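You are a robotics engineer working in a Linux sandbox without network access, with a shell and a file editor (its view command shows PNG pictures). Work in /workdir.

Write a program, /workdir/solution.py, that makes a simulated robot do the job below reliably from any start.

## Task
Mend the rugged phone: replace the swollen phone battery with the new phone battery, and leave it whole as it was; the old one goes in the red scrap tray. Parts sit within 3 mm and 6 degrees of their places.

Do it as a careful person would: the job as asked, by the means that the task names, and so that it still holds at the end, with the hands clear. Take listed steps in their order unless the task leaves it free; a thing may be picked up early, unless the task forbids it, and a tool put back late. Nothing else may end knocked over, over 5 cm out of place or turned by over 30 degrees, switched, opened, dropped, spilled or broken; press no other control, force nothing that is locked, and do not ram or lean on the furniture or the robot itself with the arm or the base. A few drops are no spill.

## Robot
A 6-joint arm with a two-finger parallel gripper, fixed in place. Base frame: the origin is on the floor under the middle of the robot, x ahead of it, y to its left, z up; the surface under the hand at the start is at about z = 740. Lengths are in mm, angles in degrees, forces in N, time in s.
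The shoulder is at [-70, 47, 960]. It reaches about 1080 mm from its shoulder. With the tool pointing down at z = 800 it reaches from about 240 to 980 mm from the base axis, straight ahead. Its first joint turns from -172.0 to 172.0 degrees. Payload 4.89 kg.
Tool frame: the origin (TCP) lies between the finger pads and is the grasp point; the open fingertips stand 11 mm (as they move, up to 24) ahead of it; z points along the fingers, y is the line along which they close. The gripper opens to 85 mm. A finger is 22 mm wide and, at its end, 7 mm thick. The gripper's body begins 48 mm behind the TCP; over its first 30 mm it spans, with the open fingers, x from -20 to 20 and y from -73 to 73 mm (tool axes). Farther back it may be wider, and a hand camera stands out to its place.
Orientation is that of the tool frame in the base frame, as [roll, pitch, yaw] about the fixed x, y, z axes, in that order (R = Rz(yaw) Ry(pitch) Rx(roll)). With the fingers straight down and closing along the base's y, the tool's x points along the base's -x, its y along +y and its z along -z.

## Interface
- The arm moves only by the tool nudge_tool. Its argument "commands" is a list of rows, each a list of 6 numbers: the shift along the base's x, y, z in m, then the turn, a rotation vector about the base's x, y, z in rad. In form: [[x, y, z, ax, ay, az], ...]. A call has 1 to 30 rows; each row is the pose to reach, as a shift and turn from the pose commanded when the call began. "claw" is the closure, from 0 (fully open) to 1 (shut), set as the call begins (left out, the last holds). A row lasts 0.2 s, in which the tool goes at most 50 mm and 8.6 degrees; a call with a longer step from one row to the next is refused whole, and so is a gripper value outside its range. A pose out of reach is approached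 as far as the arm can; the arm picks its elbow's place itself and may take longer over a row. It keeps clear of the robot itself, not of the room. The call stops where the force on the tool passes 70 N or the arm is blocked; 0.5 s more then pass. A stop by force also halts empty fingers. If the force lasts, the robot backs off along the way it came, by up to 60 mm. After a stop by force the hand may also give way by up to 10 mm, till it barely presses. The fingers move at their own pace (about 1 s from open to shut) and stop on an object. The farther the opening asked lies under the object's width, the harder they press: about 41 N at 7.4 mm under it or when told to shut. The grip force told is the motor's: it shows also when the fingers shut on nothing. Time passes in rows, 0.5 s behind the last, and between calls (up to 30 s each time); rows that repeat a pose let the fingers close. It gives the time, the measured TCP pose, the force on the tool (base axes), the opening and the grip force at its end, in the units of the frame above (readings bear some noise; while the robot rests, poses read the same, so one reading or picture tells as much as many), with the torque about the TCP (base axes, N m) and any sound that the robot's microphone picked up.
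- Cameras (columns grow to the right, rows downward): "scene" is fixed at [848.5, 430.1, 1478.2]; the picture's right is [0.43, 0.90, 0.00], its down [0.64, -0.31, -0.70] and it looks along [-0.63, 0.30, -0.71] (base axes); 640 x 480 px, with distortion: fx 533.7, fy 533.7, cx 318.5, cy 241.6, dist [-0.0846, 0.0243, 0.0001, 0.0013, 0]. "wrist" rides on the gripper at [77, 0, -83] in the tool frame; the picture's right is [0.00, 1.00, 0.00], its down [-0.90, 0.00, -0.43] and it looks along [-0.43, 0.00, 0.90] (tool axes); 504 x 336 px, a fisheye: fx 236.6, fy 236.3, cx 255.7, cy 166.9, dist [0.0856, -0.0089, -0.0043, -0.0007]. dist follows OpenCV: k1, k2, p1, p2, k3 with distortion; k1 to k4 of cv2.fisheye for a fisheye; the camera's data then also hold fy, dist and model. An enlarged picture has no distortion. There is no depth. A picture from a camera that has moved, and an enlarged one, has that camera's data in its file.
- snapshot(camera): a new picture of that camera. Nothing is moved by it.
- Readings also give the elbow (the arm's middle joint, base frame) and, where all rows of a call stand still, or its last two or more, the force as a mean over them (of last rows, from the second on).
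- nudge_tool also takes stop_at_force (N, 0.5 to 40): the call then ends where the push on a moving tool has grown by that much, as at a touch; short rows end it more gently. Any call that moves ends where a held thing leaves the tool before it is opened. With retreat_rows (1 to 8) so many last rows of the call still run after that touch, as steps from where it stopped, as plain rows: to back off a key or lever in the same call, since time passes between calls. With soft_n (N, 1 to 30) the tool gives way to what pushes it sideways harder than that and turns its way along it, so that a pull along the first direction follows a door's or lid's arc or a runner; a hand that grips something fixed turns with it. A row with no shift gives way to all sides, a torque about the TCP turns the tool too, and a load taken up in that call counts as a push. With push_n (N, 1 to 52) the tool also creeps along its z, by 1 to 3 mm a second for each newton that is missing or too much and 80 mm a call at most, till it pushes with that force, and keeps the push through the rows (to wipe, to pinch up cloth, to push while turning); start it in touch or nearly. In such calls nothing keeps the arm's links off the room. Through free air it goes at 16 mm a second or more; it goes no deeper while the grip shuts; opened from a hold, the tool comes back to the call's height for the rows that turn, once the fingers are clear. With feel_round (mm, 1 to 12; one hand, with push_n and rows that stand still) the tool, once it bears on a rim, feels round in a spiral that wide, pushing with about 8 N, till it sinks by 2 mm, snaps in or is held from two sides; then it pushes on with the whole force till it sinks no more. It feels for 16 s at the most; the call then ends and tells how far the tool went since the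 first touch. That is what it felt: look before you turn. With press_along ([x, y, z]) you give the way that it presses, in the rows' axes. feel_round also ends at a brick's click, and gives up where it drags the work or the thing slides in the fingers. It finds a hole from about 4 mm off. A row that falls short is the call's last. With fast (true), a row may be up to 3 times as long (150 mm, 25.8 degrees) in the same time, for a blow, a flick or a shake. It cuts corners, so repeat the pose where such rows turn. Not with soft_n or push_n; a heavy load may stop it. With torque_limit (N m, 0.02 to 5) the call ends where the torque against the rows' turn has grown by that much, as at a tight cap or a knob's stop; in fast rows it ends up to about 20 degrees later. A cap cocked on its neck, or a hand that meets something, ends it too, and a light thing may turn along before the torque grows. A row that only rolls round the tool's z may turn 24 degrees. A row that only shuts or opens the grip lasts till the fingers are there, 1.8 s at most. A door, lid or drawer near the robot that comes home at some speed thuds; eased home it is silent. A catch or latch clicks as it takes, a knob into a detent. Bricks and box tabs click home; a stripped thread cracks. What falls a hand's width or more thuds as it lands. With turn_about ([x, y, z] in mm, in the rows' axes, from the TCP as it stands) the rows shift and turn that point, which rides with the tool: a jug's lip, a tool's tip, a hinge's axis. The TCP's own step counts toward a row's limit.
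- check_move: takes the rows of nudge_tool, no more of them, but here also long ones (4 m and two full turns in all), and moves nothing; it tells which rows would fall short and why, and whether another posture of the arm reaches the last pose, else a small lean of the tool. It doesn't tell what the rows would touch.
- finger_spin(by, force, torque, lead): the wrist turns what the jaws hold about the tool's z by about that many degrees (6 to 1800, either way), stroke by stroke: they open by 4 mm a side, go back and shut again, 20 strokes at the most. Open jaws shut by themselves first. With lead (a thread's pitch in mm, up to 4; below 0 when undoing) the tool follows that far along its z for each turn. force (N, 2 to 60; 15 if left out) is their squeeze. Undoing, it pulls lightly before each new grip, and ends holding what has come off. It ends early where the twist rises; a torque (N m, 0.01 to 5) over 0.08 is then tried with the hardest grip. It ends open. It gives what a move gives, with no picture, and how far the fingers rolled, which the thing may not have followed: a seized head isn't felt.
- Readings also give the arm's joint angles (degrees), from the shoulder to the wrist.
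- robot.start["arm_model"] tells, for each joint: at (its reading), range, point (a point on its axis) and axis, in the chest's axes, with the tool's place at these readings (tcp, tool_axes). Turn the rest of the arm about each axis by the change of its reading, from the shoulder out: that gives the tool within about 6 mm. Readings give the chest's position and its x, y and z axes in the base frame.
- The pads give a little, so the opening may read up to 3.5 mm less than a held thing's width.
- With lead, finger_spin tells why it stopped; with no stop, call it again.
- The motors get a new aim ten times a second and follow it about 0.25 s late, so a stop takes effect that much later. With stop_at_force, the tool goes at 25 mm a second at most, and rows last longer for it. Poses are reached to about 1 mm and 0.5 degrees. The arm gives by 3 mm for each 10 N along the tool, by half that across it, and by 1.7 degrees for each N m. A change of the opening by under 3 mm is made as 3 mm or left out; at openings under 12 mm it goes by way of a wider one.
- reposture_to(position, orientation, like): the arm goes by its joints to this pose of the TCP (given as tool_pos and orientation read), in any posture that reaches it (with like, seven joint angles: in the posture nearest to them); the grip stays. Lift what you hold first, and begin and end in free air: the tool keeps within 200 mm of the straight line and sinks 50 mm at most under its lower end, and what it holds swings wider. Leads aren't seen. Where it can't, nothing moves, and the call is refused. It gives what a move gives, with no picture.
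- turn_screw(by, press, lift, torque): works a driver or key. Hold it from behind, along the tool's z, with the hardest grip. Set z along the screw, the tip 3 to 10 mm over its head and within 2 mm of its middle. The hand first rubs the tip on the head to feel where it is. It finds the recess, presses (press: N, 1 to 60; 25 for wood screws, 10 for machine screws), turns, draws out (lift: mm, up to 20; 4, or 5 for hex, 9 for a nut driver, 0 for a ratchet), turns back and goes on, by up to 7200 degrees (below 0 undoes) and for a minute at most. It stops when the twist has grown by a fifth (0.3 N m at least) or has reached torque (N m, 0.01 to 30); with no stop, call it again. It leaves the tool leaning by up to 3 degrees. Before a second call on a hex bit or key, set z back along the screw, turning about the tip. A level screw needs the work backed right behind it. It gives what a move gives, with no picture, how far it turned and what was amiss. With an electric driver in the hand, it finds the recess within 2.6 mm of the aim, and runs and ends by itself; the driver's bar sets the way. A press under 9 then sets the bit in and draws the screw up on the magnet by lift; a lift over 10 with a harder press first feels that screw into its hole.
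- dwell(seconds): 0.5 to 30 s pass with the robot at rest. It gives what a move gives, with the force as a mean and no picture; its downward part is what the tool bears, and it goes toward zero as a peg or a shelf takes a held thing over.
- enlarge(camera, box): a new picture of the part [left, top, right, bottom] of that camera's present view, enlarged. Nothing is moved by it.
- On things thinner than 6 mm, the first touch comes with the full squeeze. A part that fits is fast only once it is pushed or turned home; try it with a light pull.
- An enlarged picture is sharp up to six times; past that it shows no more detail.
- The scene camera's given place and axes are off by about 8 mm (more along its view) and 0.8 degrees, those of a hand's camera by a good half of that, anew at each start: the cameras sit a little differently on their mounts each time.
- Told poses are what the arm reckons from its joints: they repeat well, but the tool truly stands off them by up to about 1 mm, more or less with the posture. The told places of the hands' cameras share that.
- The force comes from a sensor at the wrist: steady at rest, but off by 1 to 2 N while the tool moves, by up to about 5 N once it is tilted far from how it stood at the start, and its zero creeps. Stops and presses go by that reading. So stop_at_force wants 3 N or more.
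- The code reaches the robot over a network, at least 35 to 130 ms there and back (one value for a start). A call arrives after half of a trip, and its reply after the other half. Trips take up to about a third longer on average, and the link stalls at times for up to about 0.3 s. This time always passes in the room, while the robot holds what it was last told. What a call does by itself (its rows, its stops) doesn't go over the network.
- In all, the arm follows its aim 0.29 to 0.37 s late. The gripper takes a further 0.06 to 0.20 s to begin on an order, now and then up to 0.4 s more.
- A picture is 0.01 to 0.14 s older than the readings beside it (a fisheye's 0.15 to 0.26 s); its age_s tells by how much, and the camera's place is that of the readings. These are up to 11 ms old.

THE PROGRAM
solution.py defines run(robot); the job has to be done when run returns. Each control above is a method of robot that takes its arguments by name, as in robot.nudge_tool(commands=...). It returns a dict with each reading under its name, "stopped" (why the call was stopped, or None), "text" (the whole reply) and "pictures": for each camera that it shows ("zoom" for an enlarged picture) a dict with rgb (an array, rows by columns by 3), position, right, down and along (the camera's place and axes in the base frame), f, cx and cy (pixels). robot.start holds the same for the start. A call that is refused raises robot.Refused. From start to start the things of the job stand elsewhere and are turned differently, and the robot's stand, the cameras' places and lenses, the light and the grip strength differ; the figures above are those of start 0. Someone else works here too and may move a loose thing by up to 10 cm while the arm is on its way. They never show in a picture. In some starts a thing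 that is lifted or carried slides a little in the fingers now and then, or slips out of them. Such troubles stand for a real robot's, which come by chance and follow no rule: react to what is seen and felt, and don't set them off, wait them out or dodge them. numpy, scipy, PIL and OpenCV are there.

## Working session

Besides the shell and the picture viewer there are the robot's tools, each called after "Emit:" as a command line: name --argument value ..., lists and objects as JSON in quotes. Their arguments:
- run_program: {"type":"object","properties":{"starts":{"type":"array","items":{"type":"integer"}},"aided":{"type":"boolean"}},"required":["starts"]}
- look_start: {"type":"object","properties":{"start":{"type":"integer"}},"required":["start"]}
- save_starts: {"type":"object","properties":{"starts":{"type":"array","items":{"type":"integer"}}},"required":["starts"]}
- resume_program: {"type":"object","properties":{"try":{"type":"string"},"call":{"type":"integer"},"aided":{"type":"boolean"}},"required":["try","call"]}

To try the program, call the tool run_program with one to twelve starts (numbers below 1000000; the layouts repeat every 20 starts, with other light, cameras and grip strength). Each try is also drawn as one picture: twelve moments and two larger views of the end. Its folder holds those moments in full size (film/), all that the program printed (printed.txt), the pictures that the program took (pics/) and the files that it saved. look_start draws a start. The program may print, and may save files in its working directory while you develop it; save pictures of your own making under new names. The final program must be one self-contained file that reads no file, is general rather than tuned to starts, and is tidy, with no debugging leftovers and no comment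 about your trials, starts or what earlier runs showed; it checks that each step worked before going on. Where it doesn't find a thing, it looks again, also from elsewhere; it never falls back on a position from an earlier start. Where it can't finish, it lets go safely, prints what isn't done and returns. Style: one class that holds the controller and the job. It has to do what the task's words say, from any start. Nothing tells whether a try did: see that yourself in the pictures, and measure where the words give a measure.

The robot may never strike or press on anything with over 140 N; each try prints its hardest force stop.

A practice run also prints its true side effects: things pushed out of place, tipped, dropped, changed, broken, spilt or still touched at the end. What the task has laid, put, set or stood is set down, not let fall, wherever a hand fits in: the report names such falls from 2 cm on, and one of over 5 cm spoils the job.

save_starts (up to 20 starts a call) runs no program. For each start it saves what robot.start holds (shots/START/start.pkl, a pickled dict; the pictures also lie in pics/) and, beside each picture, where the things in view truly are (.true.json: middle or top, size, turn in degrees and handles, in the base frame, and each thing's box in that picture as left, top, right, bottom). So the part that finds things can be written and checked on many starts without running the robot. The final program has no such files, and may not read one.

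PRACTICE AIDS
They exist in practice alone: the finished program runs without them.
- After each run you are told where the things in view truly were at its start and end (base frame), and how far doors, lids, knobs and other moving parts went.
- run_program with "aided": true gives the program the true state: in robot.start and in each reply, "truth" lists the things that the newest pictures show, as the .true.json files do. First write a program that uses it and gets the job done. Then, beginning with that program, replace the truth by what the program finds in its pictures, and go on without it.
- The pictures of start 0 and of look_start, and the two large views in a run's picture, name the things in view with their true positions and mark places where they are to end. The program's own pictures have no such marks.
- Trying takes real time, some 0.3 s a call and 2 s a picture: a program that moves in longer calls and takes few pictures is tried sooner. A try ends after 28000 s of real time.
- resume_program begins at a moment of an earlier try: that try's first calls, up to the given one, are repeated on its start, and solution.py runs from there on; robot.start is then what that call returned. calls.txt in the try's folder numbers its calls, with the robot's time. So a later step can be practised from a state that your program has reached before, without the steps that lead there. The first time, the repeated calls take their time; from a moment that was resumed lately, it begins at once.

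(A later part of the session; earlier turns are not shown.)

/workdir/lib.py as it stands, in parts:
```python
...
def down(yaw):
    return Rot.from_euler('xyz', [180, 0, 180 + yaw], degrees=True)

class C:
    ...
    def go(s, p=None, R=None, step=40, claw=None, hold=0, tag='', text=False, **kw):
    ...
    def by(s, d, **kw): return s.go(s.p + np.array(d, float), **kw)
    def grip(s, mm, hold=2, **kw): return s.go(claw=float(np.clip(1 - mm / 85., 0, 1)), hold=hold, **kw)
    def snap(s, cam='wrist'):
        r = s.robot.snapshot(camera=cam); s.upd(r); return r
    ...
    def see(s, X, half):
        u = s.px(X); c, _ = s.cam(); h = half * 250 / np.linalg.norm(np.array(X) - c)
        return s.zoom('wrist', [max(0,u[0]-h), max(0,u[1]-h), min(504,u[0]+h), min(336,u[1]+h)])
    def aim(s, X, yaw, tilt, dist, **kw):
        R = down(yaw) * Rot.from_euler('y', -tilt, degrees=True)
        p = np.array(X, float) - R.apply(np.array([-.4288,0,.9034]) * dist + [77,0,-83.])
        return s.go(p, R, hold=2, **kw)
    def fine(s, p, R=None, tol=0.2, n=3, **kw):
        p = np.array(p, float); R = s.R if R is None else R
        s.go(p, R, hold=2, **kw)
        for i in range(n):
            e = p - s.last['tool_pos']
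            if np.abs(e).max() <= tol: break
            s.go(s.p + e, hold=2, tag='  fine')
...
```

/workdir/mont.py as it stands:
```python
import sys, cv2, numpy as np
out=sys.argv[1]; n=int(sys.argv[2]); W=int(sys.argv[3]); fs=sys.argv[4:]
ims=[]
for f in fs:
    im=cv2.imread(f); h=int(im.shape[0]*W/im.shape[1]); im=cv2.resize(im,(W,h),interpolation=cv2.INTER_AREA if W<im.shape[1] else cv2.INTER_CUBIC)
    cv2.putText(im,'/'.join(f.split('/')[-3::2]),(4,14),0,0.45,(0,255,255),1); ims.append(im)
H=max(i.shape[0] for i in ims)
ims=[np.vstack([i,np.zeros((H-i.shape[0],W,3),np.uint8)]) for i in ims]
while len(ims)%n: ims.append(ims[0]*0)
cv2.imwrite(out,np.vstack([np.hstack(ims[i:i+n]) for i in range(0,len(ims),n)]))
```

```bash
cd /workdir; d=$(ls -d runs/* | tail -1); echo $d; grep -v "'name'" $d/printed.txt | cut -c1-140;  python3 mont.py v/m.png 3 640 $(ls $d/pics/*zoom.png | tail -9)
```

```text
runs/007_start12
 t 50.2 p [289.4, 594.8, 850.4] cmd [289. 595. 850.] o [179.8, -0.3, -179.9] F [0.1, 0.4, -0.1] T [-0.05, 0.01, -0.01] op 66.3 g 0.0 stop No
 t 51.5 p [286.9, 594.3, 800.3] cmd [286. 595. 800.] o [179.8, -0.3, -179.9] F [0.2, 0.7, 0.5] T [-0.09, 0.02, -0.01] op 66.3 g 0.1 stop Non
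 t 53.2 p [286.9, 594.4, 787.5] cmd [286. 595. 787.] o [179.8, -0.3, -179.9] F [0.2, -0.1, 0.2] T [0.02, 0.03, 0.01] op 66.3 g 0.0 stop None
  fine t 54.5 p [285.8, 595.2, 786.8] cmd [285.1 595.6 786.5] o [179.8, -0.3, -179.9] F [-0.3, 0.6, 0.8] T [-0.08, -0.03, 0.0] op 66.3 g 0.0
  fine t 55.9 p [285.8, 595.2, 786.8] cmd [285.3 595.4 786.7] o [179.8, -0.3, -179.9] F [-0.2, 0.3, 0.1] T [-0.03, -0.01, 0.0] op 66.3 g 0.0
  fine t 57.2 p [285.7, 595.2, 786.8] cmd [285.5 595.2 787. ] o [179.8, -0.3, -179.9] F [0.5, 0.2, 0.6] T [-0.03, 0.08, 0.0] op 66.3 g 0.0 s
GRIP t 59.3 p [285.8, 594.7, 786.9] cmd [285.5 595.2 787. ] o [179.9, -0.3, -179.9] F [0.1, -0.1, 0.4] T [0.01, 0.03, 0.0] op 56.7 g 37.5 st
pull t 61.9 p [285.8, 595.0, 789.1] cmd [285.5 595.2 788. ] o [179.9, -0.3, -179.9] F [-0.2, 0.3, 0.3] T [-0.03, -0.03, -0.01] op 56.7 g 37.
heard: pop
 t 64.5 p [285.8, 594.9, 837.9] cmd [285.5 595.2 838. ] o [179.9, -0.3, -179.9] F [-0.4, -0.1, -0.3] T [0.01, -0.06, -0.01] op 56.7 g 36.7 s
 t 66.2 p [160.1, 439.7, 837.9] cmd [160. 440. 838.] o [179.9, -0.3, -179.9] F [0.0, 0.1, 0.3] T [0.0, 0.01, -0.01] op 56.7 g 37.5 stop None
 t 67.7 p [160.1, 439.9, 771.5] cmd [160. 440. 771.] o [179.9, -0.3, -179.9] F [-0.5, 0.3, 0.3] T [-0.05, -0.06, 0.01] op 56.7 g 37.2 stop N
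put t 70.2 p [160.2, 440.0, 764.9] cmd [160.2 440.  764.9] o [179.9, -0.3, -179.9] F [0.1, 0.6, 0.2] T [-0.07, 0.01, 0.0] op 56.7 g 37.4 sto
 t 71.7 p [160.2, 440.0, 764.9] cmd [160.2 440.  764.9] o [179.9, -0.3, -179.9] F [0.1, 0.3, 0.2] T [-0.03, 0.04, 0.0] op 66.0 g 0.0 stop No
 t 72.8 p [160.3, 439.0, 814.6] cmd [160.2 440.  814.9] o [179.9, -0.3, -179.9] F [-0.2, -0.1, -0.3] T [0.03, -0.02, -0.03] op 66.0 g 0.0 st
 t 75.2 p [330.2, 595.0, 809.3] cmd [330. 595. 810.] o [179.9, -0.3, -179.9] F [-0.2, -1.2, 0.0] T [0.17, -0.03, 0.0] op 85.2 g 0.1 stop Non
 t 78.7 p [289.3, 540.1, 837.6] cmd [289.  540.5 838. ] o [179.8, 34.8, -90.1] F [0.1, 0.7, 1.0] T [-0.15, 0.03, -0.01] op 85.2 g 0.1 stop N
 t 82.5 p [283.9, 594.3, 820.1] cmd [284. 595. 820.] o [179.9, -0.2, -180.0] F [0.3, -0.5, 0.3] T [0.07, 0.04, 0.0] op 29.7 g 0.2 stop None 
 t 84.8 p [283.9, 594.5, 790.3] cmd [284. 595. 790.] o [179.9, -0.2, -180.0] F [-0.1, -0.1, 0.5] T [0.02, -0.02, 0.01] op 29.7 g 0.1 stop No
  fine t 86.2 p [283.9, 595.6, 789.5] cmd [284.1 595.5 789.7] o [179.9, -0.2, -180.0] F [0.5, 0.2, 0.2] T [-0.01, 0.05, 0.0] op 29.7 g 0.0 s
  fine t 87.5 p [284.0, 594.4, 789.5] cmd [284.2 594.9 790.2] o [179.9, -0.2, -180.0] F [0.4, 0.5, 0.0] T [-0.07, 0.06, -0.01] op 29.7 g 0.1
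  fine t 88.8 p [284.6, 595.4, 790.9] cmd [284.2 595.5 790.7] o [179.9, -0.2, -180.0] F [0.4, -0.1, 0.5] T [0.01, 0.05, 0.0] op 29.7 g 0.0 s
GRIP t 91.1 p [284.6, 595.0, 790.9] cmd [284.2 595.5 790.7] o [180.0, -0.2, -180.0] F [0.6, -2.3, -0.1] T [-0.09, 0.07, -0.01] op 18.0 g 37.
pull t 93.4 p [284.6, 594.9, 791.0] cmd [284.2 595.5 791.7] o [179.9, -0.2, -180.0] F [0.8, 0.5, -2.4] T [-0.02, 0.06, 0.0] op 18.0 g 37.8 s
pull t 95.6 p [284.7, 594.8, 792.7] cmd [284.2 595.5 792.7] o [179.9, -0.2, -180.0] F [0.4, -0.5, 1.0] T [0.07, 0.06, 0.0] op 18.0 g 37.3 st
heard: pop
 t 97.3 p [284.3, 594.5, 842.8] cmd [284.2 595.5 842.7] o [179.9, -0.2, -180.0] F [0.2, 0.7, -0.3] T [-0.09, 0.03, -0.02] op 18.0 g 38.0 sto
 t 98.8 p [159.8, 529.3, 842.7] cmd [160.  530.  842.7] o [179.9, -0.1, -180.0] F [0.7, 0.2, 0.2] T [0.0, 0.11, 0.01] op 18.0 g 37.4 stop No
 t 100.4 p [160.3, 529.9, 774.3] cmd [160. 530. 774.] o [179.8, -0.2, -180.0] F [0.1, -0.3, 0.5] T [0.04, 0.02, 0.01] op 18.0 g 37.7 stop No
put t 102.5 p [160.3, 529.8, 768.6] cmd [160.3 529.8 768.6] o [179.9, -0.2, -180.0] F [0.2, 0.0, 1.0] T [0.02, 0.02, 0.01] op 18.0 g 38.4 st
 t 104.0 p [160.3, 529.8, 768.7] cmd [160.3 529.8 768.6] o [179.9, -0.2, -180.0] F [0.4, -0.2, 0.9] T [0.05, 0.05, 0.01] op 30.0 g 0.1 stop 
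 t 105.1 p [160.0, 529.5, 818.4] cmd [160.3 529.8 818.6] o [179.8, -0.2, -180.0] F [-0.2, 0.5, -0.2] T [-0.07, -0.01, -0.01] op 30.0 g 0.1 s
 t 107.2 p [330.0, 594.5, 809.7] cmd [330. 595. 810.] o [179.9, -0.2, -179.9] F [-0.3, -0.1, -0.5] T [0.01, -0.05, 0.01] op 85.2 g 0.0 stop 
 t 108.8 p [332.8, 594.7, 819.8] cmd [333. 595. 820.] o [179.9, -0.2, -179.9] F [-0.1, 0.2, -0.2] T [-0.02, -0.01, -0.02] op 54.3 g 0.2 stop
floor t 113.7 p [332.9, 594.9, 782.0] cmd [332.9 594.9 782. ] o [179.9, -0.2, -179.9] F [0.4, 0.4, 0.7] T [-0.06, 0.05, 0.01] op 54.3 g 0.3 
 t 115.0 p [332.9, 594.8, 786.2] cmd [333. 595. 786.] o [179.9, -0.2, -179.9] F [0.2, 0.1, 0.3] T [0.0, 0.03, -0.02] op 54.3 g 0.1 stop None
  fine t 116.3 p [332.9, 594.8, 786.2] cmd [333.1 595.2 785.8] o [179.9, -0.2, -179.9] F [-0.2, 0.2, -0.2] T [-0.02, -0.04, -0.02] op 54.3 g
  fine t 117.7 p [332.9, 594.8, 786.2] cmd [333.2 595.4 785.6] o [179.9, -0.2, -179.9] F [-0.1, 0.4, -0.1] T [-0.05, -0.02, -0.02] op 54.3 g
  fine t 119.0 p [333.0, 595.5, 785.2] cmd [333.3 595.6 785.4] o [179.9, -0.2, -179.9] F [0.4, 0.8, 0.5] T [-0.11, 0.07, -0.01] op 54.3 g 0.
GRIP t 121.3 p [333.0, 595.3, 785.4] cmd [333.3 595.6 785.4] o [180.0, -0.2, -180.0] F [0.5, 1.0, 1.2] T [-0.14, 0.07, -0.02] op 45.9 g 37.0
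pull t 122.7 p [333.1, 595.4, 786.3] cmd [333.3 595.6 786.4] o [179.9, -0.2, -180.0] F [0.5, 0.6, 0.8] T [-0.08, 0.08, -0.01] op 45.9 g 37.0
pull t 124.0 p [333.0, 595.2, 787.2] cmd [333.3 595.6 787.4] o [179.9, -0.2, -180.0] F [-0.2, 0.3, 1.0] T [-0.04, -0.02, -0.02] op 45.9 g 37
pull t 125.3 p [333.0, 595.3, 787.9] cmd [333.3 595.6 788.4] o [179.9, -0.2, -180.0] F [0.1, 0.4, -0.6] T [-0.06, 0.02, -0.01] op 45.9 g 37.
pull t 126.6 p [333.1, 595.4, 789.2] cmd [333.3 595.6 789.4] o [179.9, -0.2, -180.0] F [0.4, 0.2, -0.7] T [-0.02, 0.06, -0.01] op 45.9 g 36.
pull t 127.9 p [333.0, 595.5, 790.1] cmd [333.3 595.6 790.4] o [179.9, -0.2, -180.0] F [0.5, -0.1, -0.7] T [0.03, 0.07, -0.02] op 45.9 g 37.
pull t 129.2 p [332.9, 595.3, 790.8] cmd [333.3 595.6 791.4] o [179.9, -0.2, -180.0] F [-0.1, -0.1, -1.0] T [0.01, -0.02, -0.01] op 45.9 g 3
pull t 130.5 p [333.2, 595.6, 792.0] cmd [333.3 595.6 792.4] o [179.9, -0.2, -180.0] F [0.4, 0.6, -1.2] T [-0.09, 0.06, -0.02] op 45.9 g 37.
pull t 131.8 p [333.3, 595.5, 793.2] cmd [333.3 595.6 793.4] o [179.9, -0.2, -180.0] F [-0.3, 0.8, -1.5] T [-0.12, -0.05, -0.02] op 45.9 g 3
 t 133.6 p [333.1, 595.4, 843.4] cmd [333.3 595.6 843.4] o [179.9, -0.2, -180.0] F [-0.3, -0.1, -0.5] T [0.02, -0.04, -0.02] op 45.9 g 37.4 
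 t 135.5 p [535.1, 609.3, 843.3] cmd [535.  610.  843.4] o [179.9, -0.3, -180.0] F [-0.7, 0.4, -1.0] T [-0.07, -0.11, -0.01] op 45.9 g 37.3 
 t 137.0 p [535.1, 609.7, 774.1] cmd [535. 610. 774.] o [179.9, -0.2, -180.0] F [0.4, -0.2, 0.0] T [0.02, 0.07, 0.02] op 45.9 g 37.0 stop No
put t 139.4 p [535.3, 609.8, 767.5] cmd [535.3 609.8 767.5] o [179.9, -0.2, -180.0] F [-0.8, 0.3, 0.6] T [-0.02, -0.12, 0.02] op 45.9 g 37.2
 t 140.9 p [535.3, 609.7, 767.5] cmd [535.3 609.8 767.5] o [179.9, -0.2, -180.0] F [-0.6, 0.1, 0.4] T [-0.01, -0.08, 0.02] op 56.1 g 0.0 sto
 t 142.0 p [535.2, 609.9, 817.3] cmd [535.3 609.8 817.5] o [179.9, -0.1, -180.0] F [0.1, 0.3, -0.3] T [-0.03, 0.02, 0.0] op 56.1 g 0.0 stop 
 t 144.2 p [359.8, 595.1, 830.1] cmd [360. 595. 830.] o [179.9, -0.1, -179.9] F [0.3, 0.4, 0.4] T [-0.03, 0.05, -0.01] op 85.2 g 0.2 stop No
 t 146.6 p [189.8, 485.1, 800.1] cmd [190. 485. 800.] o [179.9, -0.1, -180.0] F [0.2, 1.1, 0.6] T [-0.13, 0.04, 0.0] op 85.2 g 0.1 stop None
dict_keys(['new phone battery', 'battery connector', 'connector shield', 'phone back cover', 'swollen phone battery', 'red scrap tray', 'scr
```

View /workdir/v/m.png

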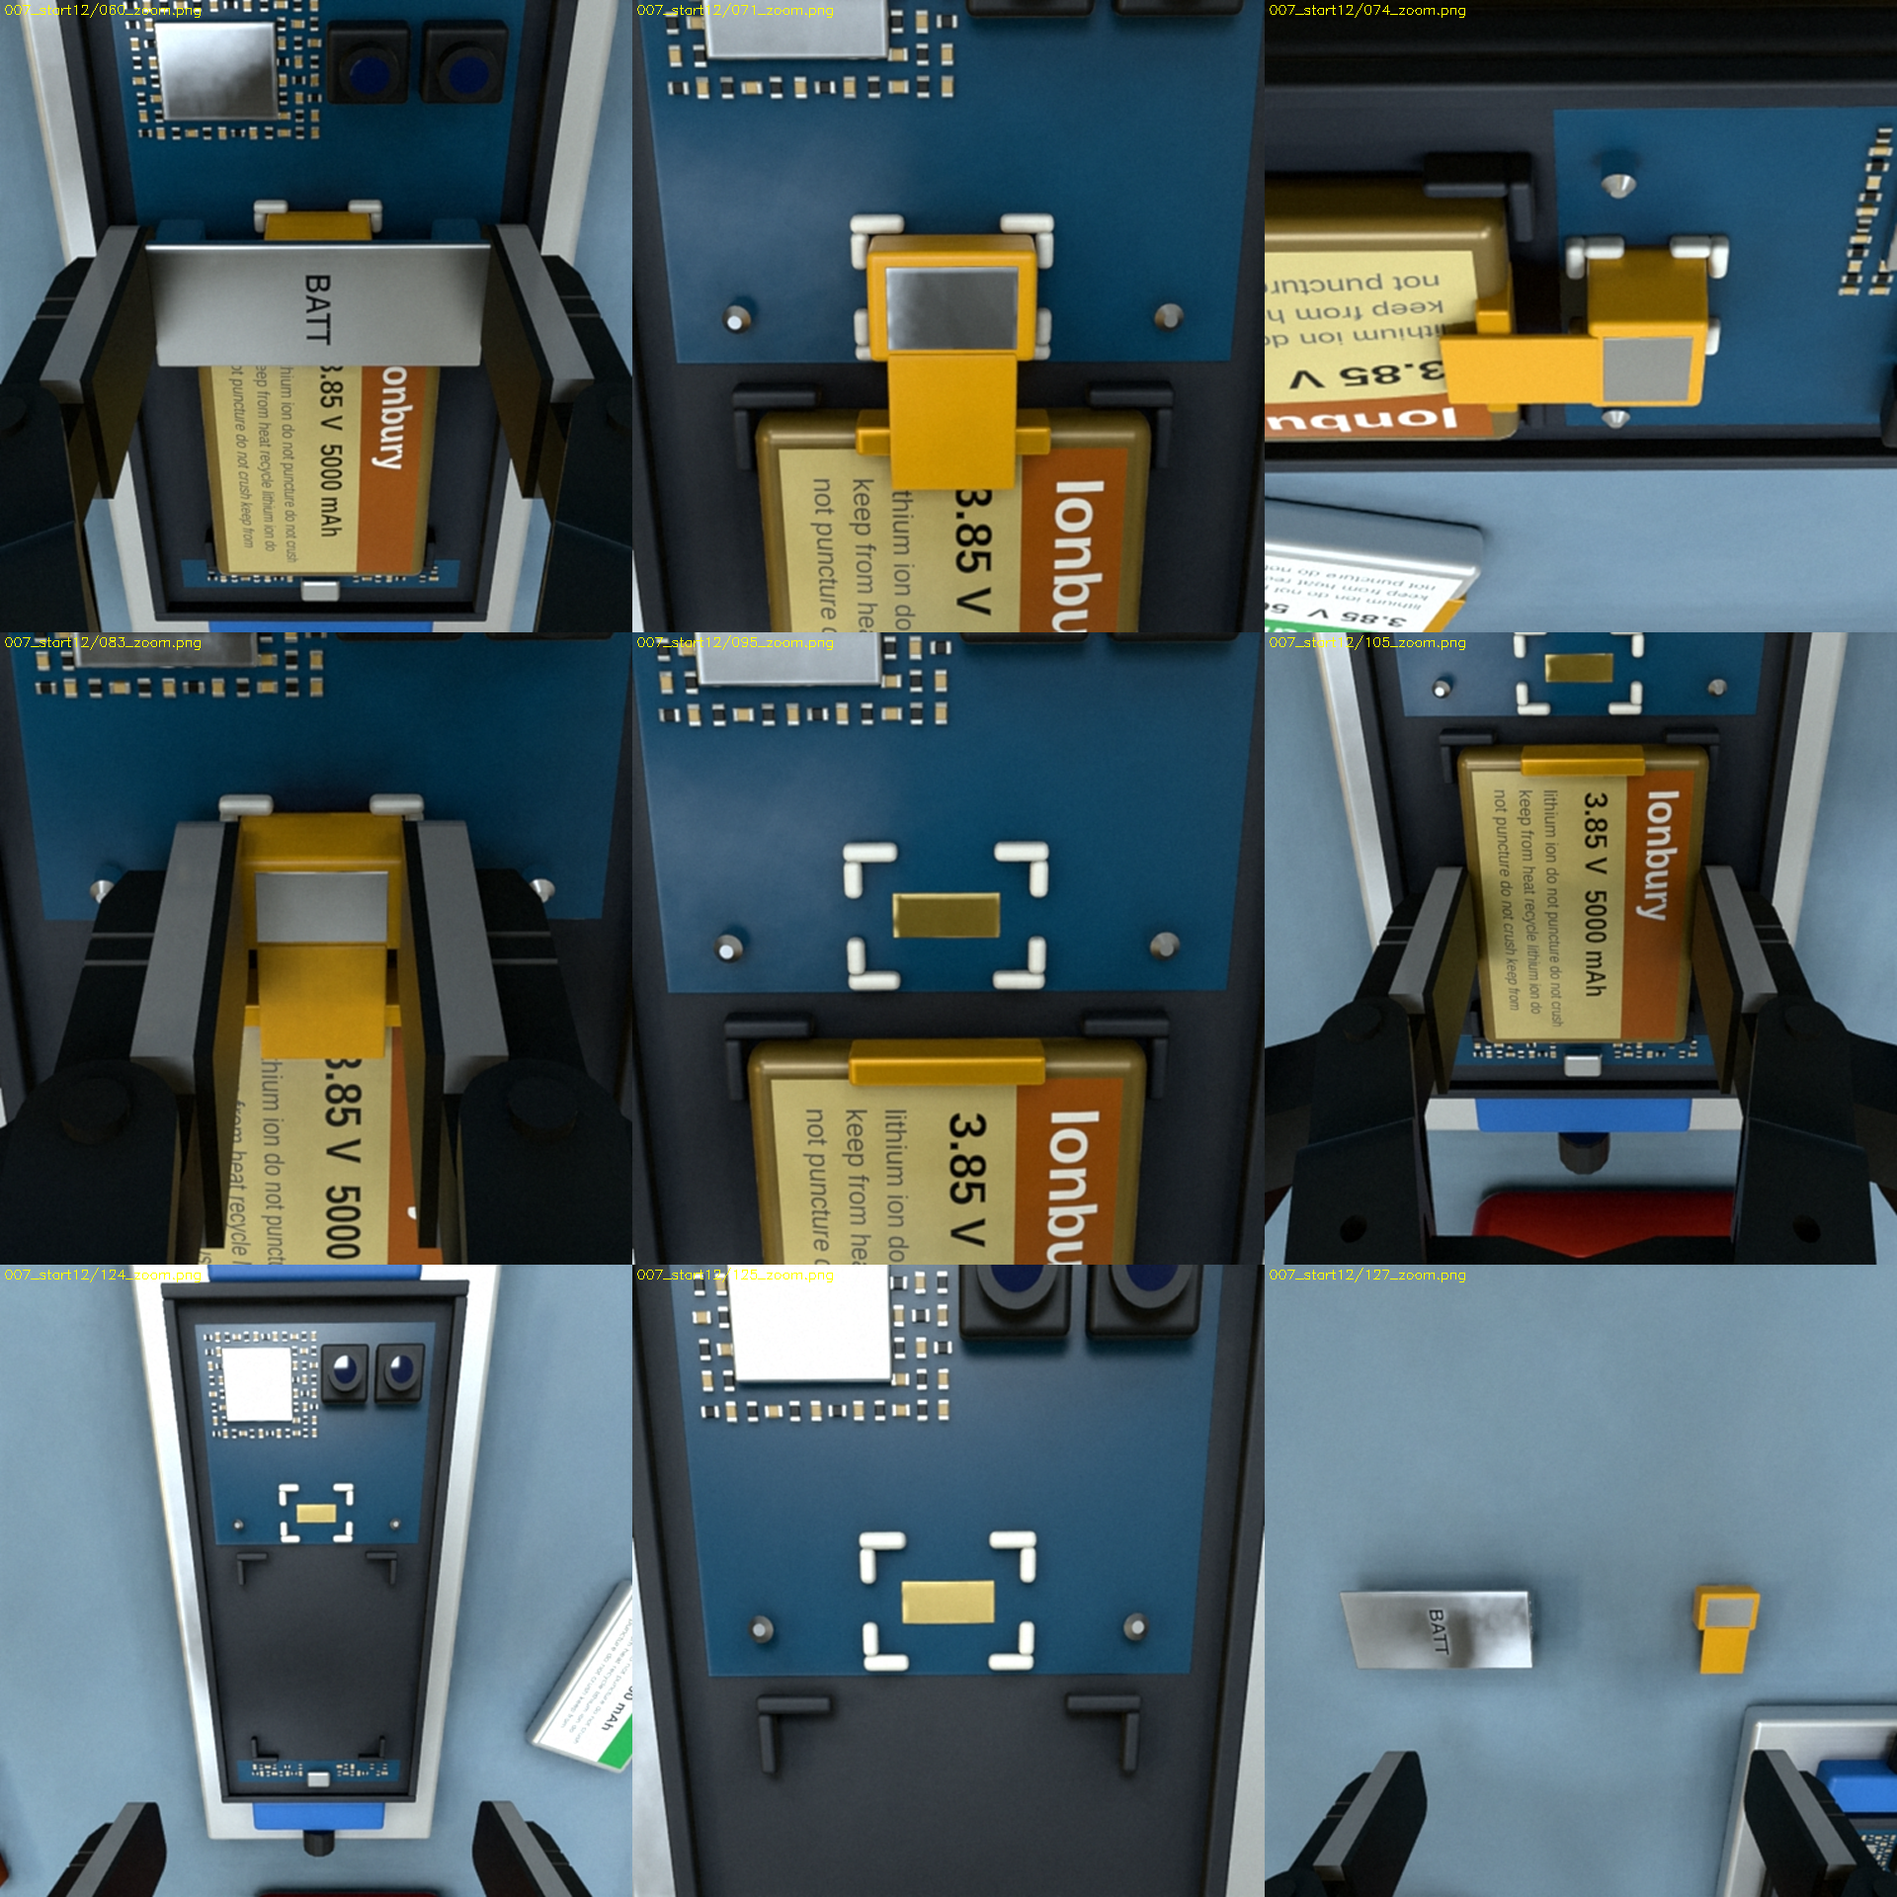

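```bash
cd /workdir; cat > e5.py <<'E'
def heard(r):
    if 'heard' in r['text']: print(r['text'][r['text'].index('heard'):])
def press(c, F):
    c.by([0,0,-12], step=1, stop_at_force=3, tag='touch'); heard(c.last)
    for i in range(12):
        r = c.by([0,0,-1], step=1, hold=2, tag='push'); heard(r)
        if r['wrist_force'][2] > F: break
    c.go(r['tool_pos'], hold=1)
def run(robot):
    c = C(robot)
    o = np.array([310,595,0.])
    c.go([190,485,850]); c.go([349,718,850], down(-20), claw=1-60/85, hold=2)
    c.fine([349,718,742+21.7], step=10); c.grip(0, hold=4, tag='GRIP'); c.by([0,0,70])
    c.go(o+[23,0,830], down(0)); c.fine(o+[23,0,764+21.7+8], step=10)
    press(c, 15); c.grip(54); c.by([0,0,50])
    c.see(o+[0,0,762],60); print(c.truth['new phone battery'])
    c.go([160,530,830], claw=1-30/85); c.fine([160,530,744+24], step=10); c.grip(0, hold=4, tag='GRIP'); c.by([0,0,70])
    c.go(o+[-25,0,830]); c.fine(o+[-25,0,766+24+8], step=10)
    press(c, 20); c.grip(30); c.by([0,0,50])
    c.see(o+[-20,0,762],40); print(c.truth['battery connector'])
    c.go([161,440,830], claw=1-66/85); c.fine([161,440,745.5+19.5], step=10); c.grip(0, hold=4, tag='GRIP'); c.by([0,0,70])
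    c.go(o+[-24,0,830]); c.fine(o+[-24,0,767.5+19.5+8], step=10)
    press(c, 20); c.grip(66); c.by([0,0,50])
    c.see(o+[-20,0,762],40); print(c.truth['connector shield'])
    c.go([381,398,830], claw=1-50/85); c.snap(); p=c.truth['phone back cover']['centre']; c.fine([p[0],p[1],779], step=10); c.grip(0, hold=4, tag='GRIP'); c.by([0,0,70])
    c.go(o+[0,0,850]); c.fine(o+[0,0,801+8], step=10)
    press(c, 30); c.grip(50); c.by([0,0,50])
    c.see(o+[0,0,762],90); print(c.truth['phone back cover'])
E
cat lib.py e5.py > solution.py
```

```text
(no output)
```

Emit:
resume_program --try "runs/007_start12" --call 102 --aided true

```text
start 12: the program ran to its end; ended at 303 s after 109 calls; force stops 0; side effects: none; picture: runs/008_start12/film.png
truly, at the start (base frame, mm): new phone battery middle [349.0, 718.0, 744.0], turned -20.0 degrees; phone back cover middle [310.0, 595.0, 776.0], turned 0.0 degrees; red scrap tray top [535.0, 610.0, 744.0], turned 0.0 degrees
truly, at the end (base frame, mm): phone back cover middle [310.0, 595.0, 776.0], turned 0.0 degrees; swollen phone battery middle [535.0, 610.0, 748.0], turned 0.0 degrees; red scrap tray top [535.0, 610.0, 744.0], turned 0.0 degrees; scrap tray middle [535.0, 610.0, 751.0], turned 0.0 degrees; leaflet middle [309.0, 868.0, 873.0], turned 1.0 degrees; speed controller middle [735.0, 570.0, 744.0], turned 0.0 degrees; flight controller middle [735.0, 660.0, 744.0], turned 0.0 degrees
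lies on the row's line, as far along as the tool got []
push t 284.7 p [310.3, 594.7, 803.4] cmd [310.4 594.7 802.5] o [179.8, 0.1, -180.0] F [2.6, 0.2, 2.2] T [0.01, -0.01, 0.0] op 34.8 g 37.3 stop None []
push t 286.0 p [310.6, 594.6, 803.0] cmd [310.4 594.7 801.5] o [179.8, 0.0, -180.0] F [2.8, -0.4, 3.6] T [0.0, 0.02, -0.01] op 34.8 g 38.0 stop None []
push t 287.3 p [310.6, 594.6, 802.7] cmd [310.4 594.7 800.5] o [179.9, 0.1, -180.0] F [2.4, -0.6, 3.9] T [-0.02, -0.03, -0.01] op 34.8 g 38.3 stop None []
push t 288.6 p [310.7, 594.7, 802.6] cmd [310.4 594.7 799.5] o [179.9, 0.1, -180.0] F [2.0, -1.0, 6.7] T [-0.06, 0.0, -0.01] op 34.8 g 37.5 stop None []
push t 289.9 p [310.7, 594.8, 802.6] cmd [310.4 594.7 798.5] o [179.9, 0.1, -180.0] F [1.7, -1.3, 9.0] T [-0.1, 0.02, 0.0] op 34.8 g 37.7 stop None []
push t 291.3 p [310.7, 594.9, 802.6] cmd [310.4 594.7 797.5] o [179.9, 0.2, -180.0] F [1.3, -1.5, 11.1] T [-0.14, 0.0, 0.0] op 34.8 g 38.0 stop None []
push t 292.6 p [310.7, 595.1, 802.5] cmd [310.4 594.7 796.5] o [179.9, 0.2, -180.0] F [0.9, -2.2, 13.8] T [-0.14, -0.02, 0.0] op 34.8 g 37.7 stop None []
push t 293.9 p [310.7, 595.0, 802.5] cmd [310.4 594.7 795.5] o [179.8, 0.2, -180.0] F [0.3, -0.5, 15.2] T [-0.1, -0.04, -0.01] op 34.8 g 38.1 stop None []
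push t 295.2 p [310.8, 595.1, 802.5] cmd [310.4 594.7 794.5] o [179.9, 0.2, -180.0] F [0.2, -3.2, 17.9] T [-0.14, 0.0, -0.01] op 34.8 g 38.0 stop None []
push t 296.5 p [310.5, 595.1, 802.3] cmd [310.4 594.7 793.5] o [179.8, 0.3, 180.0] F [0.2, -1.0, 19.8] T [-0.18, 0.01, -0.03] op 34.8 g 37.6 stop None []
push t 297.9 p [310.5, 595.1, 802.3] cmd [310.4 594.7 792.5] o [179.8, 0.3, 180.0] F [0.0, -0.9, 19.9] T [-0.18, -0.01, -0.01] op 34.8 g 37.4 stop None []
push t 299.2 p [311.1, 594.8, 801.5] cmd [310.4 594.7 791.5] o [179.8, 0.3, 180.0] F [0.3, -4.8, 22.9] T [-0.13, 0.09, -0.02] op 34.8 g 37.9 stop None []
heard: snap
 t 300.3 p [311.1, 594.8, 801.5] cmd [311.1 594.8 801.5] o [179.8, 0.3, 180.0] F [3.7, 0.8, 0.4] T [0.02, -0.01, -0.01] op 34.8 g 38.1 stop None []
 t 302.0 p [310.3, 594.7, 801.6] cmd [311.1 594.8 801.5] o [179.8, -0.2, 180.0] F [-0.3, 0.3, 0.8] T [-0.03, -0.05, -0.01] op 50.4 g 0.0 stop None []
 t 303.1 p [310.3, 594.9, 851.4] cmd [311.1 594.8 851.5] o [179.8, -0.2, 180.0] F [-0.4, 0.4, 0.6] T [-0.05, -0.06, -0.02] op 50.4 g 0.0 stop None []
{'name': 'phone back cover', 'centre': [310.0, 595.0, 776.0], 'size': [156.0, 72.0, 27.0], 'yaw': 0.0, 'tilt': 0, 'foot_top_z': [762.0, 789.0]}
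```

```bash
cd /workdir; d=$(ls -d runs/* | tail -1); echo $d; grep -v -E "^ t|fine" $d/printed.txt | cut -c1-140;  python3 mont.py v/m.png 4 480 $(ls $d/pics/*zoom.png | tail -4)
```

```text
runs/008_start12
GRIP t 159.7 p [348.7, 717.9, 763.9] cmd [349.  717.7 763.6] o [180.0, 0.1, 160.1] F [0.3, -0.1, 1.2] T [0.01, 0.04, -0.01] op 45.9 g 37.1 s
touch t 171.2 p [333.2, 594.5, 785.8] cmd [333.2 594.5 785.8] o [-180.0, 0.1, 180.0] F [0.6, 0.6, 1.0] T [-0.07, 0.1, 0.0] op 45.9 g 37.1 st
push t 172.5 p [333.2, 594.5, 785.8] cmd [333.2 594.5 784.8] o [-180.0, 0.1, 180.0] F [0.2, 0.4, 3.1] T [-0.11, 0.07, 0.0] op 45.9 g 37.5 st
push t 173.8 p [333.2, 594.5, 785.7] cmd [333.2 594.5 783.8] o [-180.0, 0.1, 180.0] F [-0.2, -0.2, 5.5] T [-0.13, 0.08, 0.0] op 45.9 g 37.5 
push t 175.1 p [333.2, 594.6, 785.7] cmd [333.2 594.5 782.8] o [-180.0, 0.1, 180.0] F [-0.2, -0.5, 7.8] T [-0.15, 0.13, 0.01] op 45.9 g 37.6
push t 176.4 p [333.2, 594.6, 785.7] cmd [333.2 594.5 781.8] o [-180.0, 0.2, 180.0] F [1.3, -1.1, 9.7] T [-0.13, 0.08, 0.02] op 45.9 g 37.1 
push t 177.7 p [333.2, 594.8, 785.7] cmd [333.2 594.5 780.8] o [-180.0, 0.2, 180.0] F [-0.9, -1.9, 12.5] T [-0.11, 0.15, 0.01] op 45.9 g 37.
push t 179.1 p [333.2, 594.9, 785.7] cmd [333.2 594.5 779.8] o [-180.0, 0.2, 180.0] F [1.2, -2.0, 14.4] T [-0.16, 0.18, 0.01] op 45.9 g 37.9
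push t 180.4 p [333.2, 595.0, 785.7] cmd [333.2 594.5 778.8] o [-180.0, 0.2, 180.0] F [0.2, -2.3, 16.4] T [-0.21, 0.1, 0.01] op 45.9 g 37.8 
{'name': 'new phone battery', 'centre': [333.0, 595.0, 766.0], 'size': [72.0, 46.0, 9.0], 'yaw': 0.0, 'tilt': 0, 'foot_top_z': [762.0, 771.0
GRIP t 194.9 p [159.8, 530.2, 768.0] cmd [160.3 529.7 768.1] o [179.9, -0.1, 180.0] F [0.1, 0.2, 0.1] T [-0.02, 0.01, 0.01] op 18.0 g 37.7 s
touch t 205.6 p [284.1, 594.5, 791.6] cmd [284.1 594.5 791.6] o [179.9, -0.1, 180.0] F [-0.2, 0.0, 1.4] T [0.07, -0.02, 0.0] op 18.0 g 38.1 
push t 206.9 p [284.1, 594.5, 791.5] cmd [284.1 594.5 790.6] o [179.9, -0.1, 180.0] F [-0.1, -0.1, 3.7] T [0.02, 0.01, 0.0] op 18.0 g 37.4 s
push t 208.2 p [284.2, 594.6, 791.5] cmd [284.1 594.5 789.6] o [179.9, -0.1, 180.0] F [-0.4, -0.6, 6.0] T [0.03, 0.03, 0.0] op 18.0 g 38.0 s
push t 209.6 p [284.3, 594.8, 791.5] cmd [284.1 594.5 788.6] o [179.9, -0.1, 180.0] F [-1.2, -0.8, 7.9] T [-0.02, -0.05, 0.0] op 18.0 g 37.8
push t 210.9 p [284.4, 595.0, 791.4] cmd [284.1 594.5 787.6] o [179.8, 0.0, 180.0] F [-0.9, -1.3, 10.4] T [-0.01, 0.04, 0.0] op 18.0 g 38.2 
push t 212.2 p [284.6, 595.2, 791.2] cmd [284.1 594.5 786.6] o [179.8, -0.1, 180.0] F [-1.4, -2.1, 12.8] T [-0.03, 0.07, 0.0] op 18.0 g 37.8
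push t 213.5 p [284.6, 595.1, 791.1] cmd [284.1 594.5 785.6] o [179.7, -0.1, -180.0] F [-1.7, -0.4, 14.2] T [0.01, 0.07, 0.0] op 18.0 g 37.7
push t 214.8 p [284.7, 595.0, 791.1] cmd [284.1 594.5 784.6] o [179.7, 0.0, -180.0] F [-1.7, -0.7, 16.9] T [0.0, 0.12, 0.0] op 18.0 g 37.6 s
push t 216.1 p [284.7, 595.0, 791.0] cmd [284.1 594.5 783.6] o [179.7, 0.0, -180.0] F [-2.2, -1.0, 19.3] T [-0.02, 0.13, -0.01] op 18.0 g 37
push t 217.5 p [284.1, 594.8, 790.2] cmd [284.1 594.5 782.6] o [179.8, 0.0, -180.0] F [-2.3, -3.7, 19.4] T [-0.13, 0.15, 0.0] op 18.0 g 38.1
heard: snap
push t 218.8 p [284.1, 594.8, 790.2] cmd [284.1 594.5 781.6] o [179.8, 0.0, -180.0] F [-2.5, -4.4, 21.7] T [-0.16, 0.14, 0.01] op 18.0 g 38.
{'name': 'battery connector', 'centre': [291.0, 595.0, 767.0], 'size': [27.0, 18.0, 10.0], 'yaw': 0.0, 'tilt': 0, 'foot_top_z': [762.0, 772.
GRIP t 232.9 p [161.0, 440.5, 764.4] cmd [160.4 439.9 764.7] o [179.9, 0.0, -180.0] F [0.0, -0.1, 0.8] T [0.0, 0.0, 0.01] op 56.7 g 37.4 sto
touch t 244.3 p [286.6, 594.6, 787.6] cmd [286.6 594.6 787.6] o [179.9, 0.0, -180.0] F [-0.1, 0.2, 0.5] T [-0.02, -0.01, 0.01] op 56.7 g 37.
push t 245.7 p [286.6, 594.7, 787.6] cmd [286.6 594.6 786.6] o [179.9, 0.0, -180.0] F [-0.2, 0.1, 2.7] T [-0.03, -0.01, 0.02] op 56.7 g 37.2
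push t 247.0 p [286.6, 594.8, 787.5] cmd [286.6 594.6 785.6] o [179.9, 0.0, -180.0] F [-0.6, -0.5, 4.6] T [-0.01, -0.01, 0.02] op 56.7 g 37.
push t 248.3 p [286.8, 594.9, 787.5] cmd [286.6 594.6 784.6] o [179.8, 0.0, -180.0] F [-0.5, -1.1, 7.2] T [0.01, 0.02, 0.02] op 56.7 g 37.8 
push t 249.6 p [286.6, 595.1, 787.5] cmd [286.6 594.6 783.6] o [179.8, 0.2, -180.0] F [0.7, -1.4, 9.4] T [-0.05, -0.04, 0.01] op 56.7 g 36.6
push t 250.9 p [286.8, 595.0, 787.4] cmd [286.6 594.6 782.6] o [179.7, 0.1, -180.0] F [-1.2, -0.3, 11.3] T [0.03, 0.02, 0.02] op 56.7 g 37.3
push t 252.2 p [286.7, 595.1, 787.4] cmd [286.6 594.6 781.6] o [179.8, 0.2, -180.0] F [-0.1, -2.9, 14.0] T [-0.04, -0.07, 0.01] op 56.7 g 37
push t 253.6 p [286.7, 595.0, 787.3] cmd [286.6 594.6 780.6] o [179.6, 0.2, -180.0] F [-0.2, -1.0, 15.2] T [-0.01, -0.03, 0.02] op 56.7 g 37
push t 254.8 p [286.6, 594.7, 786.5] cmd [286.6 594.6 779.6] o [179.9, 0.1, 180.0] F [-2.2, -3.5, 16.9] T [-0.13, 0.07, 0.0] op 56.7 g 37.7 
heard: snap
push t 256.2 p [286.6, 594.7, 786.5] cmd [286.6 594.6 778.6] o [179.9, 0.1, 180.0] F [-2.9, -3.4, 19.1] T [-0.24, 0.02, 0.0] op 56.7 g 36.9 
push t 257.5 p [286.6, 594.7, 786.4] cmd [286.6 594.6 777.6] o [179.8, 0.1, 180.0] F [-3.1, -4.7, 22.1] T [-0.16, 0.04, 0.01] op 56.7 g 37.5
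{'name': 'connector shield', 'centre': [289.0, 595.0, 768.0], 'size': [26.0, 57.0, 12.0], 'yaw': 0.0, 'tilt': 0, 'foot_top_z': [762.0, 774.0
GRIP t 272.2 p [381.6, 398.1, 779.3] cmd [381.6 397.7 779.3] o [179.8, 0.1, -180.0] F [-0.4, 0.0, 0.7] T [0.01, -0.06, 0.01] op 34.8 g 38.1 
touch t 283.4 p [310.4, 594.7, 803.5] cmd [310.4 594.7 803.5] o [179.8, 0.1, -180.0] F [0.7, 0.3, 0.7] T [0.06, -0.03, 0.0] op 34.8 g 37.5 s
push t 284.7 p [310.3, 594.7, 803.4] cmd [310.4 594.7 802.5] o [179.8, 0.1, -180.0] F [2.6, 0.2, 2.2] T [0.01, -0.01, 0.0] op 34.8 g 37.3 st
push t 286.0 p [310.6, 594.6, 803.0] cmd [310.4 594.7 801.5] o [179.8, 0.0, -180.0] F [2.8, -0.4, 3.6] T [0.0, 0.02, -0.01] op 34.8 g 38.0 s
push t 287.3 p [310.6, 594.6, 802.7] cmd [310.4 594.7 800.5] o [179.9, 0.1, -180.0] F [2.4, -0.6, 3.9] T [-0.02, -0.03, -0.01] op 34.8 g 38.
push t 288.6 p [310.7, 594.7, 802.6] cmd [310.4 594.7 799.5] o [179.9, 0.1, -180.0] F [2.0, -1.0, 6.7] T [-0.06, 0.0, -0.01] op 34.8 g 37.5 
push t 289.9 p [310.7, 594.8, 802.6] cmd [310.4 594.7 798.5] o [179.9, 0.1, -180.0] F [1.7, -1.3, 9.0] T [-0.1, 0.02, 0.0] op 34.8 g 37.7 st
push t 291.3 p [310.7, 594.9, 802.6] cmd [310.4 594.7 797.5] o [179.9, 0.2, -180.0] F [1.3, -1.5, 11.1] T [-0.14, 0.0, 0.0] op 34.8 g 38.0 s
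push t 292.6 p [310.7, 595.1, 802.5] cmd [310.4 594.7 796.5] o [179.9, 0.2, -180.0] F [0.9, -2.2, 13.8] T [-0.14, -0.02, 0.0] op 34.8 g 37.7
push t 293.9 p [310.7, 595.0, 802.5] cmd [310.4 594.7 795.5] o [179.8, 0.2, -180.0] F [0.3, -0.5, 15.2] T [-0.1, -0.04, -0.01] op 34.8 g 38.
push t 295.2 p [310.8, 595.1, 802.5] cmd [310.4 594.7 794.5] o [179.9, 0.2, -180.0] F [0.2, -3.2, 17.9] T [-0.14, 0.0, -0.01] op 34.8 g 38.0
push t 296.5 p [310.5, 595.1, 802.3] cmd [310.4 594.7 793.5] o [179.8, 0.3, 180.0] F [0.2, -1.0, 19.8] T [-0.18, 0.01, -0.03] op 34.8 g 37.6
push t 297.9 p [310.5, 595.1, 802.3] cmd [310.4 594.7 792.5] o [179.8, 0.3, 180.0] F [0.0, -0.9, 19.9] T [-0.18, -0.01, -0.01] op 34.8 g 37.
push t 299.2 p [311.1, 594.8, 801.5] cmd [310.4 594.7 791.5] o [179.8, 0.3, 180.0] F [0.3, -4.8, 22.9] T [-0.13, 0.09, -0.02] op 34.8 g 37.9
heard: snap
{'name': 'phone back cover', 'centre': [310.0, 595.0, 776.0], 'size': [156.0, 72.0, 27.0], 'yaw': 0.0, 'tilt': 0, 'foot_top_z': [762.0, 789.
```

View /workdir/v/m.png

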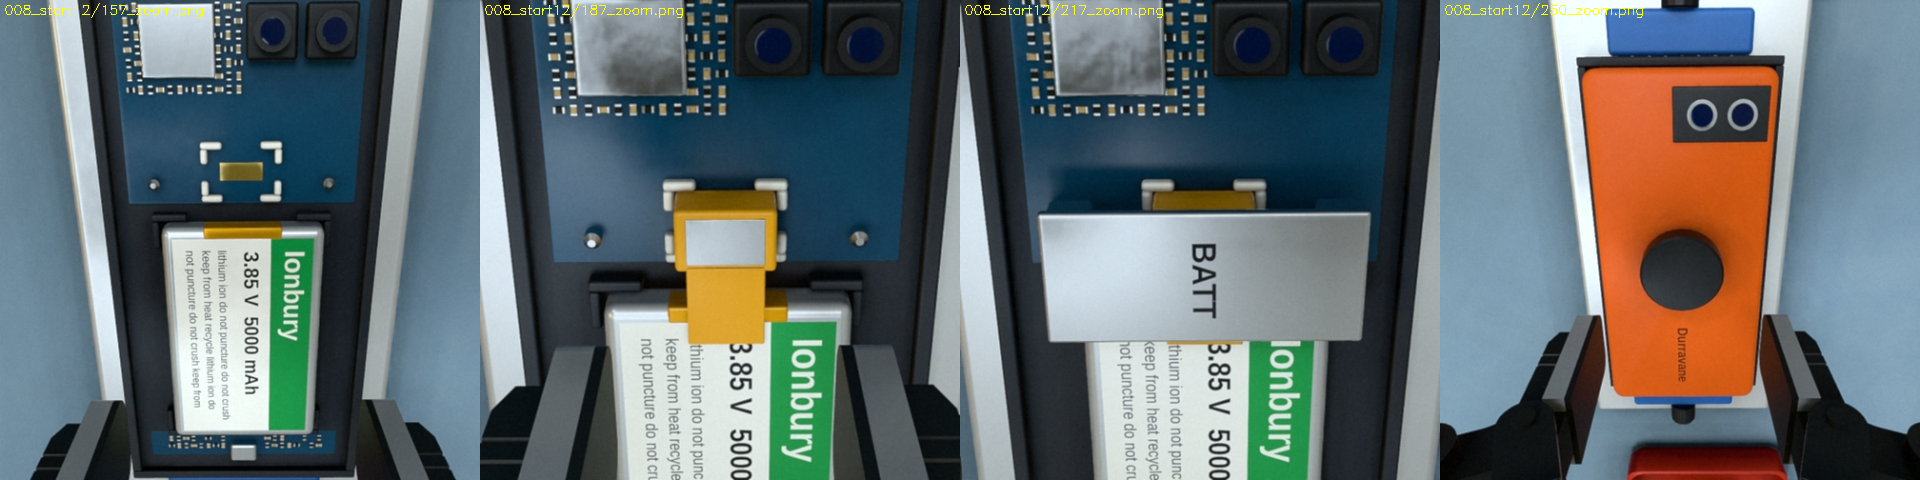

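```bash
cd /workdir; python3 - <<'E'
import pickle, numpy as np
from scipy.spatial.transform import Rotation as Rot
for s in range(0,20,3):
    d=pickle.load(open(f'shots/{s}/start.pkl','rb')); w=d['pictures']['wrist']
    R=Rot.from_euler('xyz',d['orientation'],degrees=True).as_matrix()
    print(s,(R.T@(w['position']-d['tool_pos'])).round(2),(R.T@w['along']).round(4),(R.T@w['right']).round(4),{k:v for k,v in w.items() if k in('f','fy','cx','cy','dist','model')})
    print('    ',{k:v for k,v in d['pictures']['scene'].items() if k in('f','fy','cx','cy','dist','model')})
print(d.keys())
E
cat > e6.py <<'E'
def run(robot):
    c = C(robot)
    c.go([190,485,880])
    for X,h,dist in (([310,595,770],105,240),([272,595,765],50,190),([160,440,750],40,170),([166,530,748],25,170),([349,718,748],50,200),([381,398,755],100,230)):
        for yaw,tilt in ((-20,-25),(0,10),(90,10),(180,10),(90,-25)) if X[1]<700 else ((20,-25),(60,10),(120,10),(90,-25)):
            c.aim(X, yaw, tilt, dist+(20 if tilt<0 else 0)); c.see(X,h)
            print('VIEW', X, yaw, tilt)
        c.go([X[0],min(X[1],600),900], down(45))
E
cat lib.py e6.py > solution.py
```

```text
0 [ 77.    -0.77 -83.1 ] [-4.288e-01  2.000e-04  9.034e-01] [-1.1e-03  1.0e+00 -7.0e-04] {'f': 236.6, 'cx': 255.7, 'cy': 166.9, 'fy': 236.3, 'dist': array([ 0.0856, -0.0089, -0.0043, -0.0007]), 'model': 'fisheye'}
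     {'f': 533.7, 'cx': 318.5, 'cy': 241.6, 'fy': 533.7, 'dist': array([-0.0846,  0.0243,  0.0001,  0.0013,  0.    ]), 'model': 'radial'}
3 [ 76.96  -1.11 -83.23] [-4.288e-01 -9.000e-04  9.035e-01] [-1.e-03  1.e+00  5.e-04] {'f': 236.6, 'cx': 255.7, 'cy': 166.9, 'fy': 236.3, 'dist': array([ 0.0856, -0.0089, -0.0043, -0.0007]), 'model': 'fisheye'}
     {'f': 447.0, 'cx': 318.5, 'cy': 241.6, 'fy': 447.0, 'dist': array([-0.0846,  0.0243,  0.0001,  0.0013,  0.    ]), 'model': 'radial'}
6 [ 77.8    0.35 -83.3 ] [-0.4298  0.0012  0.903 ] [ 5.0e-04  1.0e+00 -1.2e-03] {'f': 236.6, 'cx': 255.7, 'cy': 166.9, 'fy': 236.3, 'dist': array([ 0.0856, -0.0089, -0.0043, -0.0007]), 'model': 'fisheye'}
     {'f': 480.8, 'cx': 318.5, 'cy': 241.6, 'fy': 480.8, 'dist': array([-0.0846,  0.0243,  0.0001,  0.0013,  0.    ]), 'model': 'radial'}
9 [ 76.3  -0.5 -79.7] [-0.4318 -0.002   0.902 ] [-0.0015  1.      0.0016] {'f': 236.6, 'cx': 255.7, 'cy': 166.9, 'fy': 236.3, 'dist': array([ 0.0856, -0.0089, -0.0043, -0.0007]), 'model': 'fisheye'}
     {'f': 588.2, 'cx': 318.5, 'cy': 241.6, 'fy': 588.2, 'dist': array([-0.0846,  0.0243,  0.0001,  0.0013,  0.    ]), 'model': 'radial'}
12 [ 75.8   -0.73 -83.  ] [-0.4307  0.0021  0.9025] [ 0.0011  1.     -0.0017] {'f': 236.6, 'cx': 255.7, 'cy': 166.9, 'fy': 236.3, 'dist': array([ 0.0856, -0.0089, -0.0043, -0.0007]), 'model': 'fisheye'}
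     {'f': 588.2, 'cx': 318.5, 'cy': 241.6, 'fy': 588.2, 'dist': array([-0.0846,  0.0243,  0.0001,  0.0013,  0.    ]), 'model': 'radial'}
15 [ 80.1   -0.94 -81.6 ] [-0.4297  0.0012  0.9029] [ 5.0e-04  1.0e+00 -1.1e-03] {'f': 236.6, 'cx': 255.7, 'cy': 166.9, 'fy': 236.3, 'dist': array([ 0.0856, -0.0089, -0.0043, -0.0007]), 'model': 'fisheye'}
     {'f': 577.8, 'cx': 318.5, 'cy': 241.6, 'fy': 577.8, 'dist': array([-0.0846,  0.0243,  0.0001,  0.0013,  0.    ]), 'model': 'radial'}
18 [ 76.5   -1.17 -83.2 ] [-4.298e-01 -8.000e-04  9.029e-01] [9.0e-04 1.0e+00 1.2e-03] {'f': 236.6, 'cx': 255.7, 'cy': 166.9, 'fy': 236.3, 'dist': array([ 0.0856, -0.0089, -0.0043, -0.0007]), 'model': 'fisheye'}
     {'f': 560.7, 'cx': 318.5, 'cy': 241.6, 'fy': 560.6, 'dist': array([-0.0846,  0.0243,  0.0001,  0.0013,  0.    ]), 'model': 'radial'}
dict_keys(['stopped', 'text', 't', 'tool_pos', 'orientation', 'wrist_force', 'wrist_torque', 'opening', 'grip_force', 'joint angles', 'elbow', 'chest position', 'chest axes', 'pictures', 'arm_model'])
```

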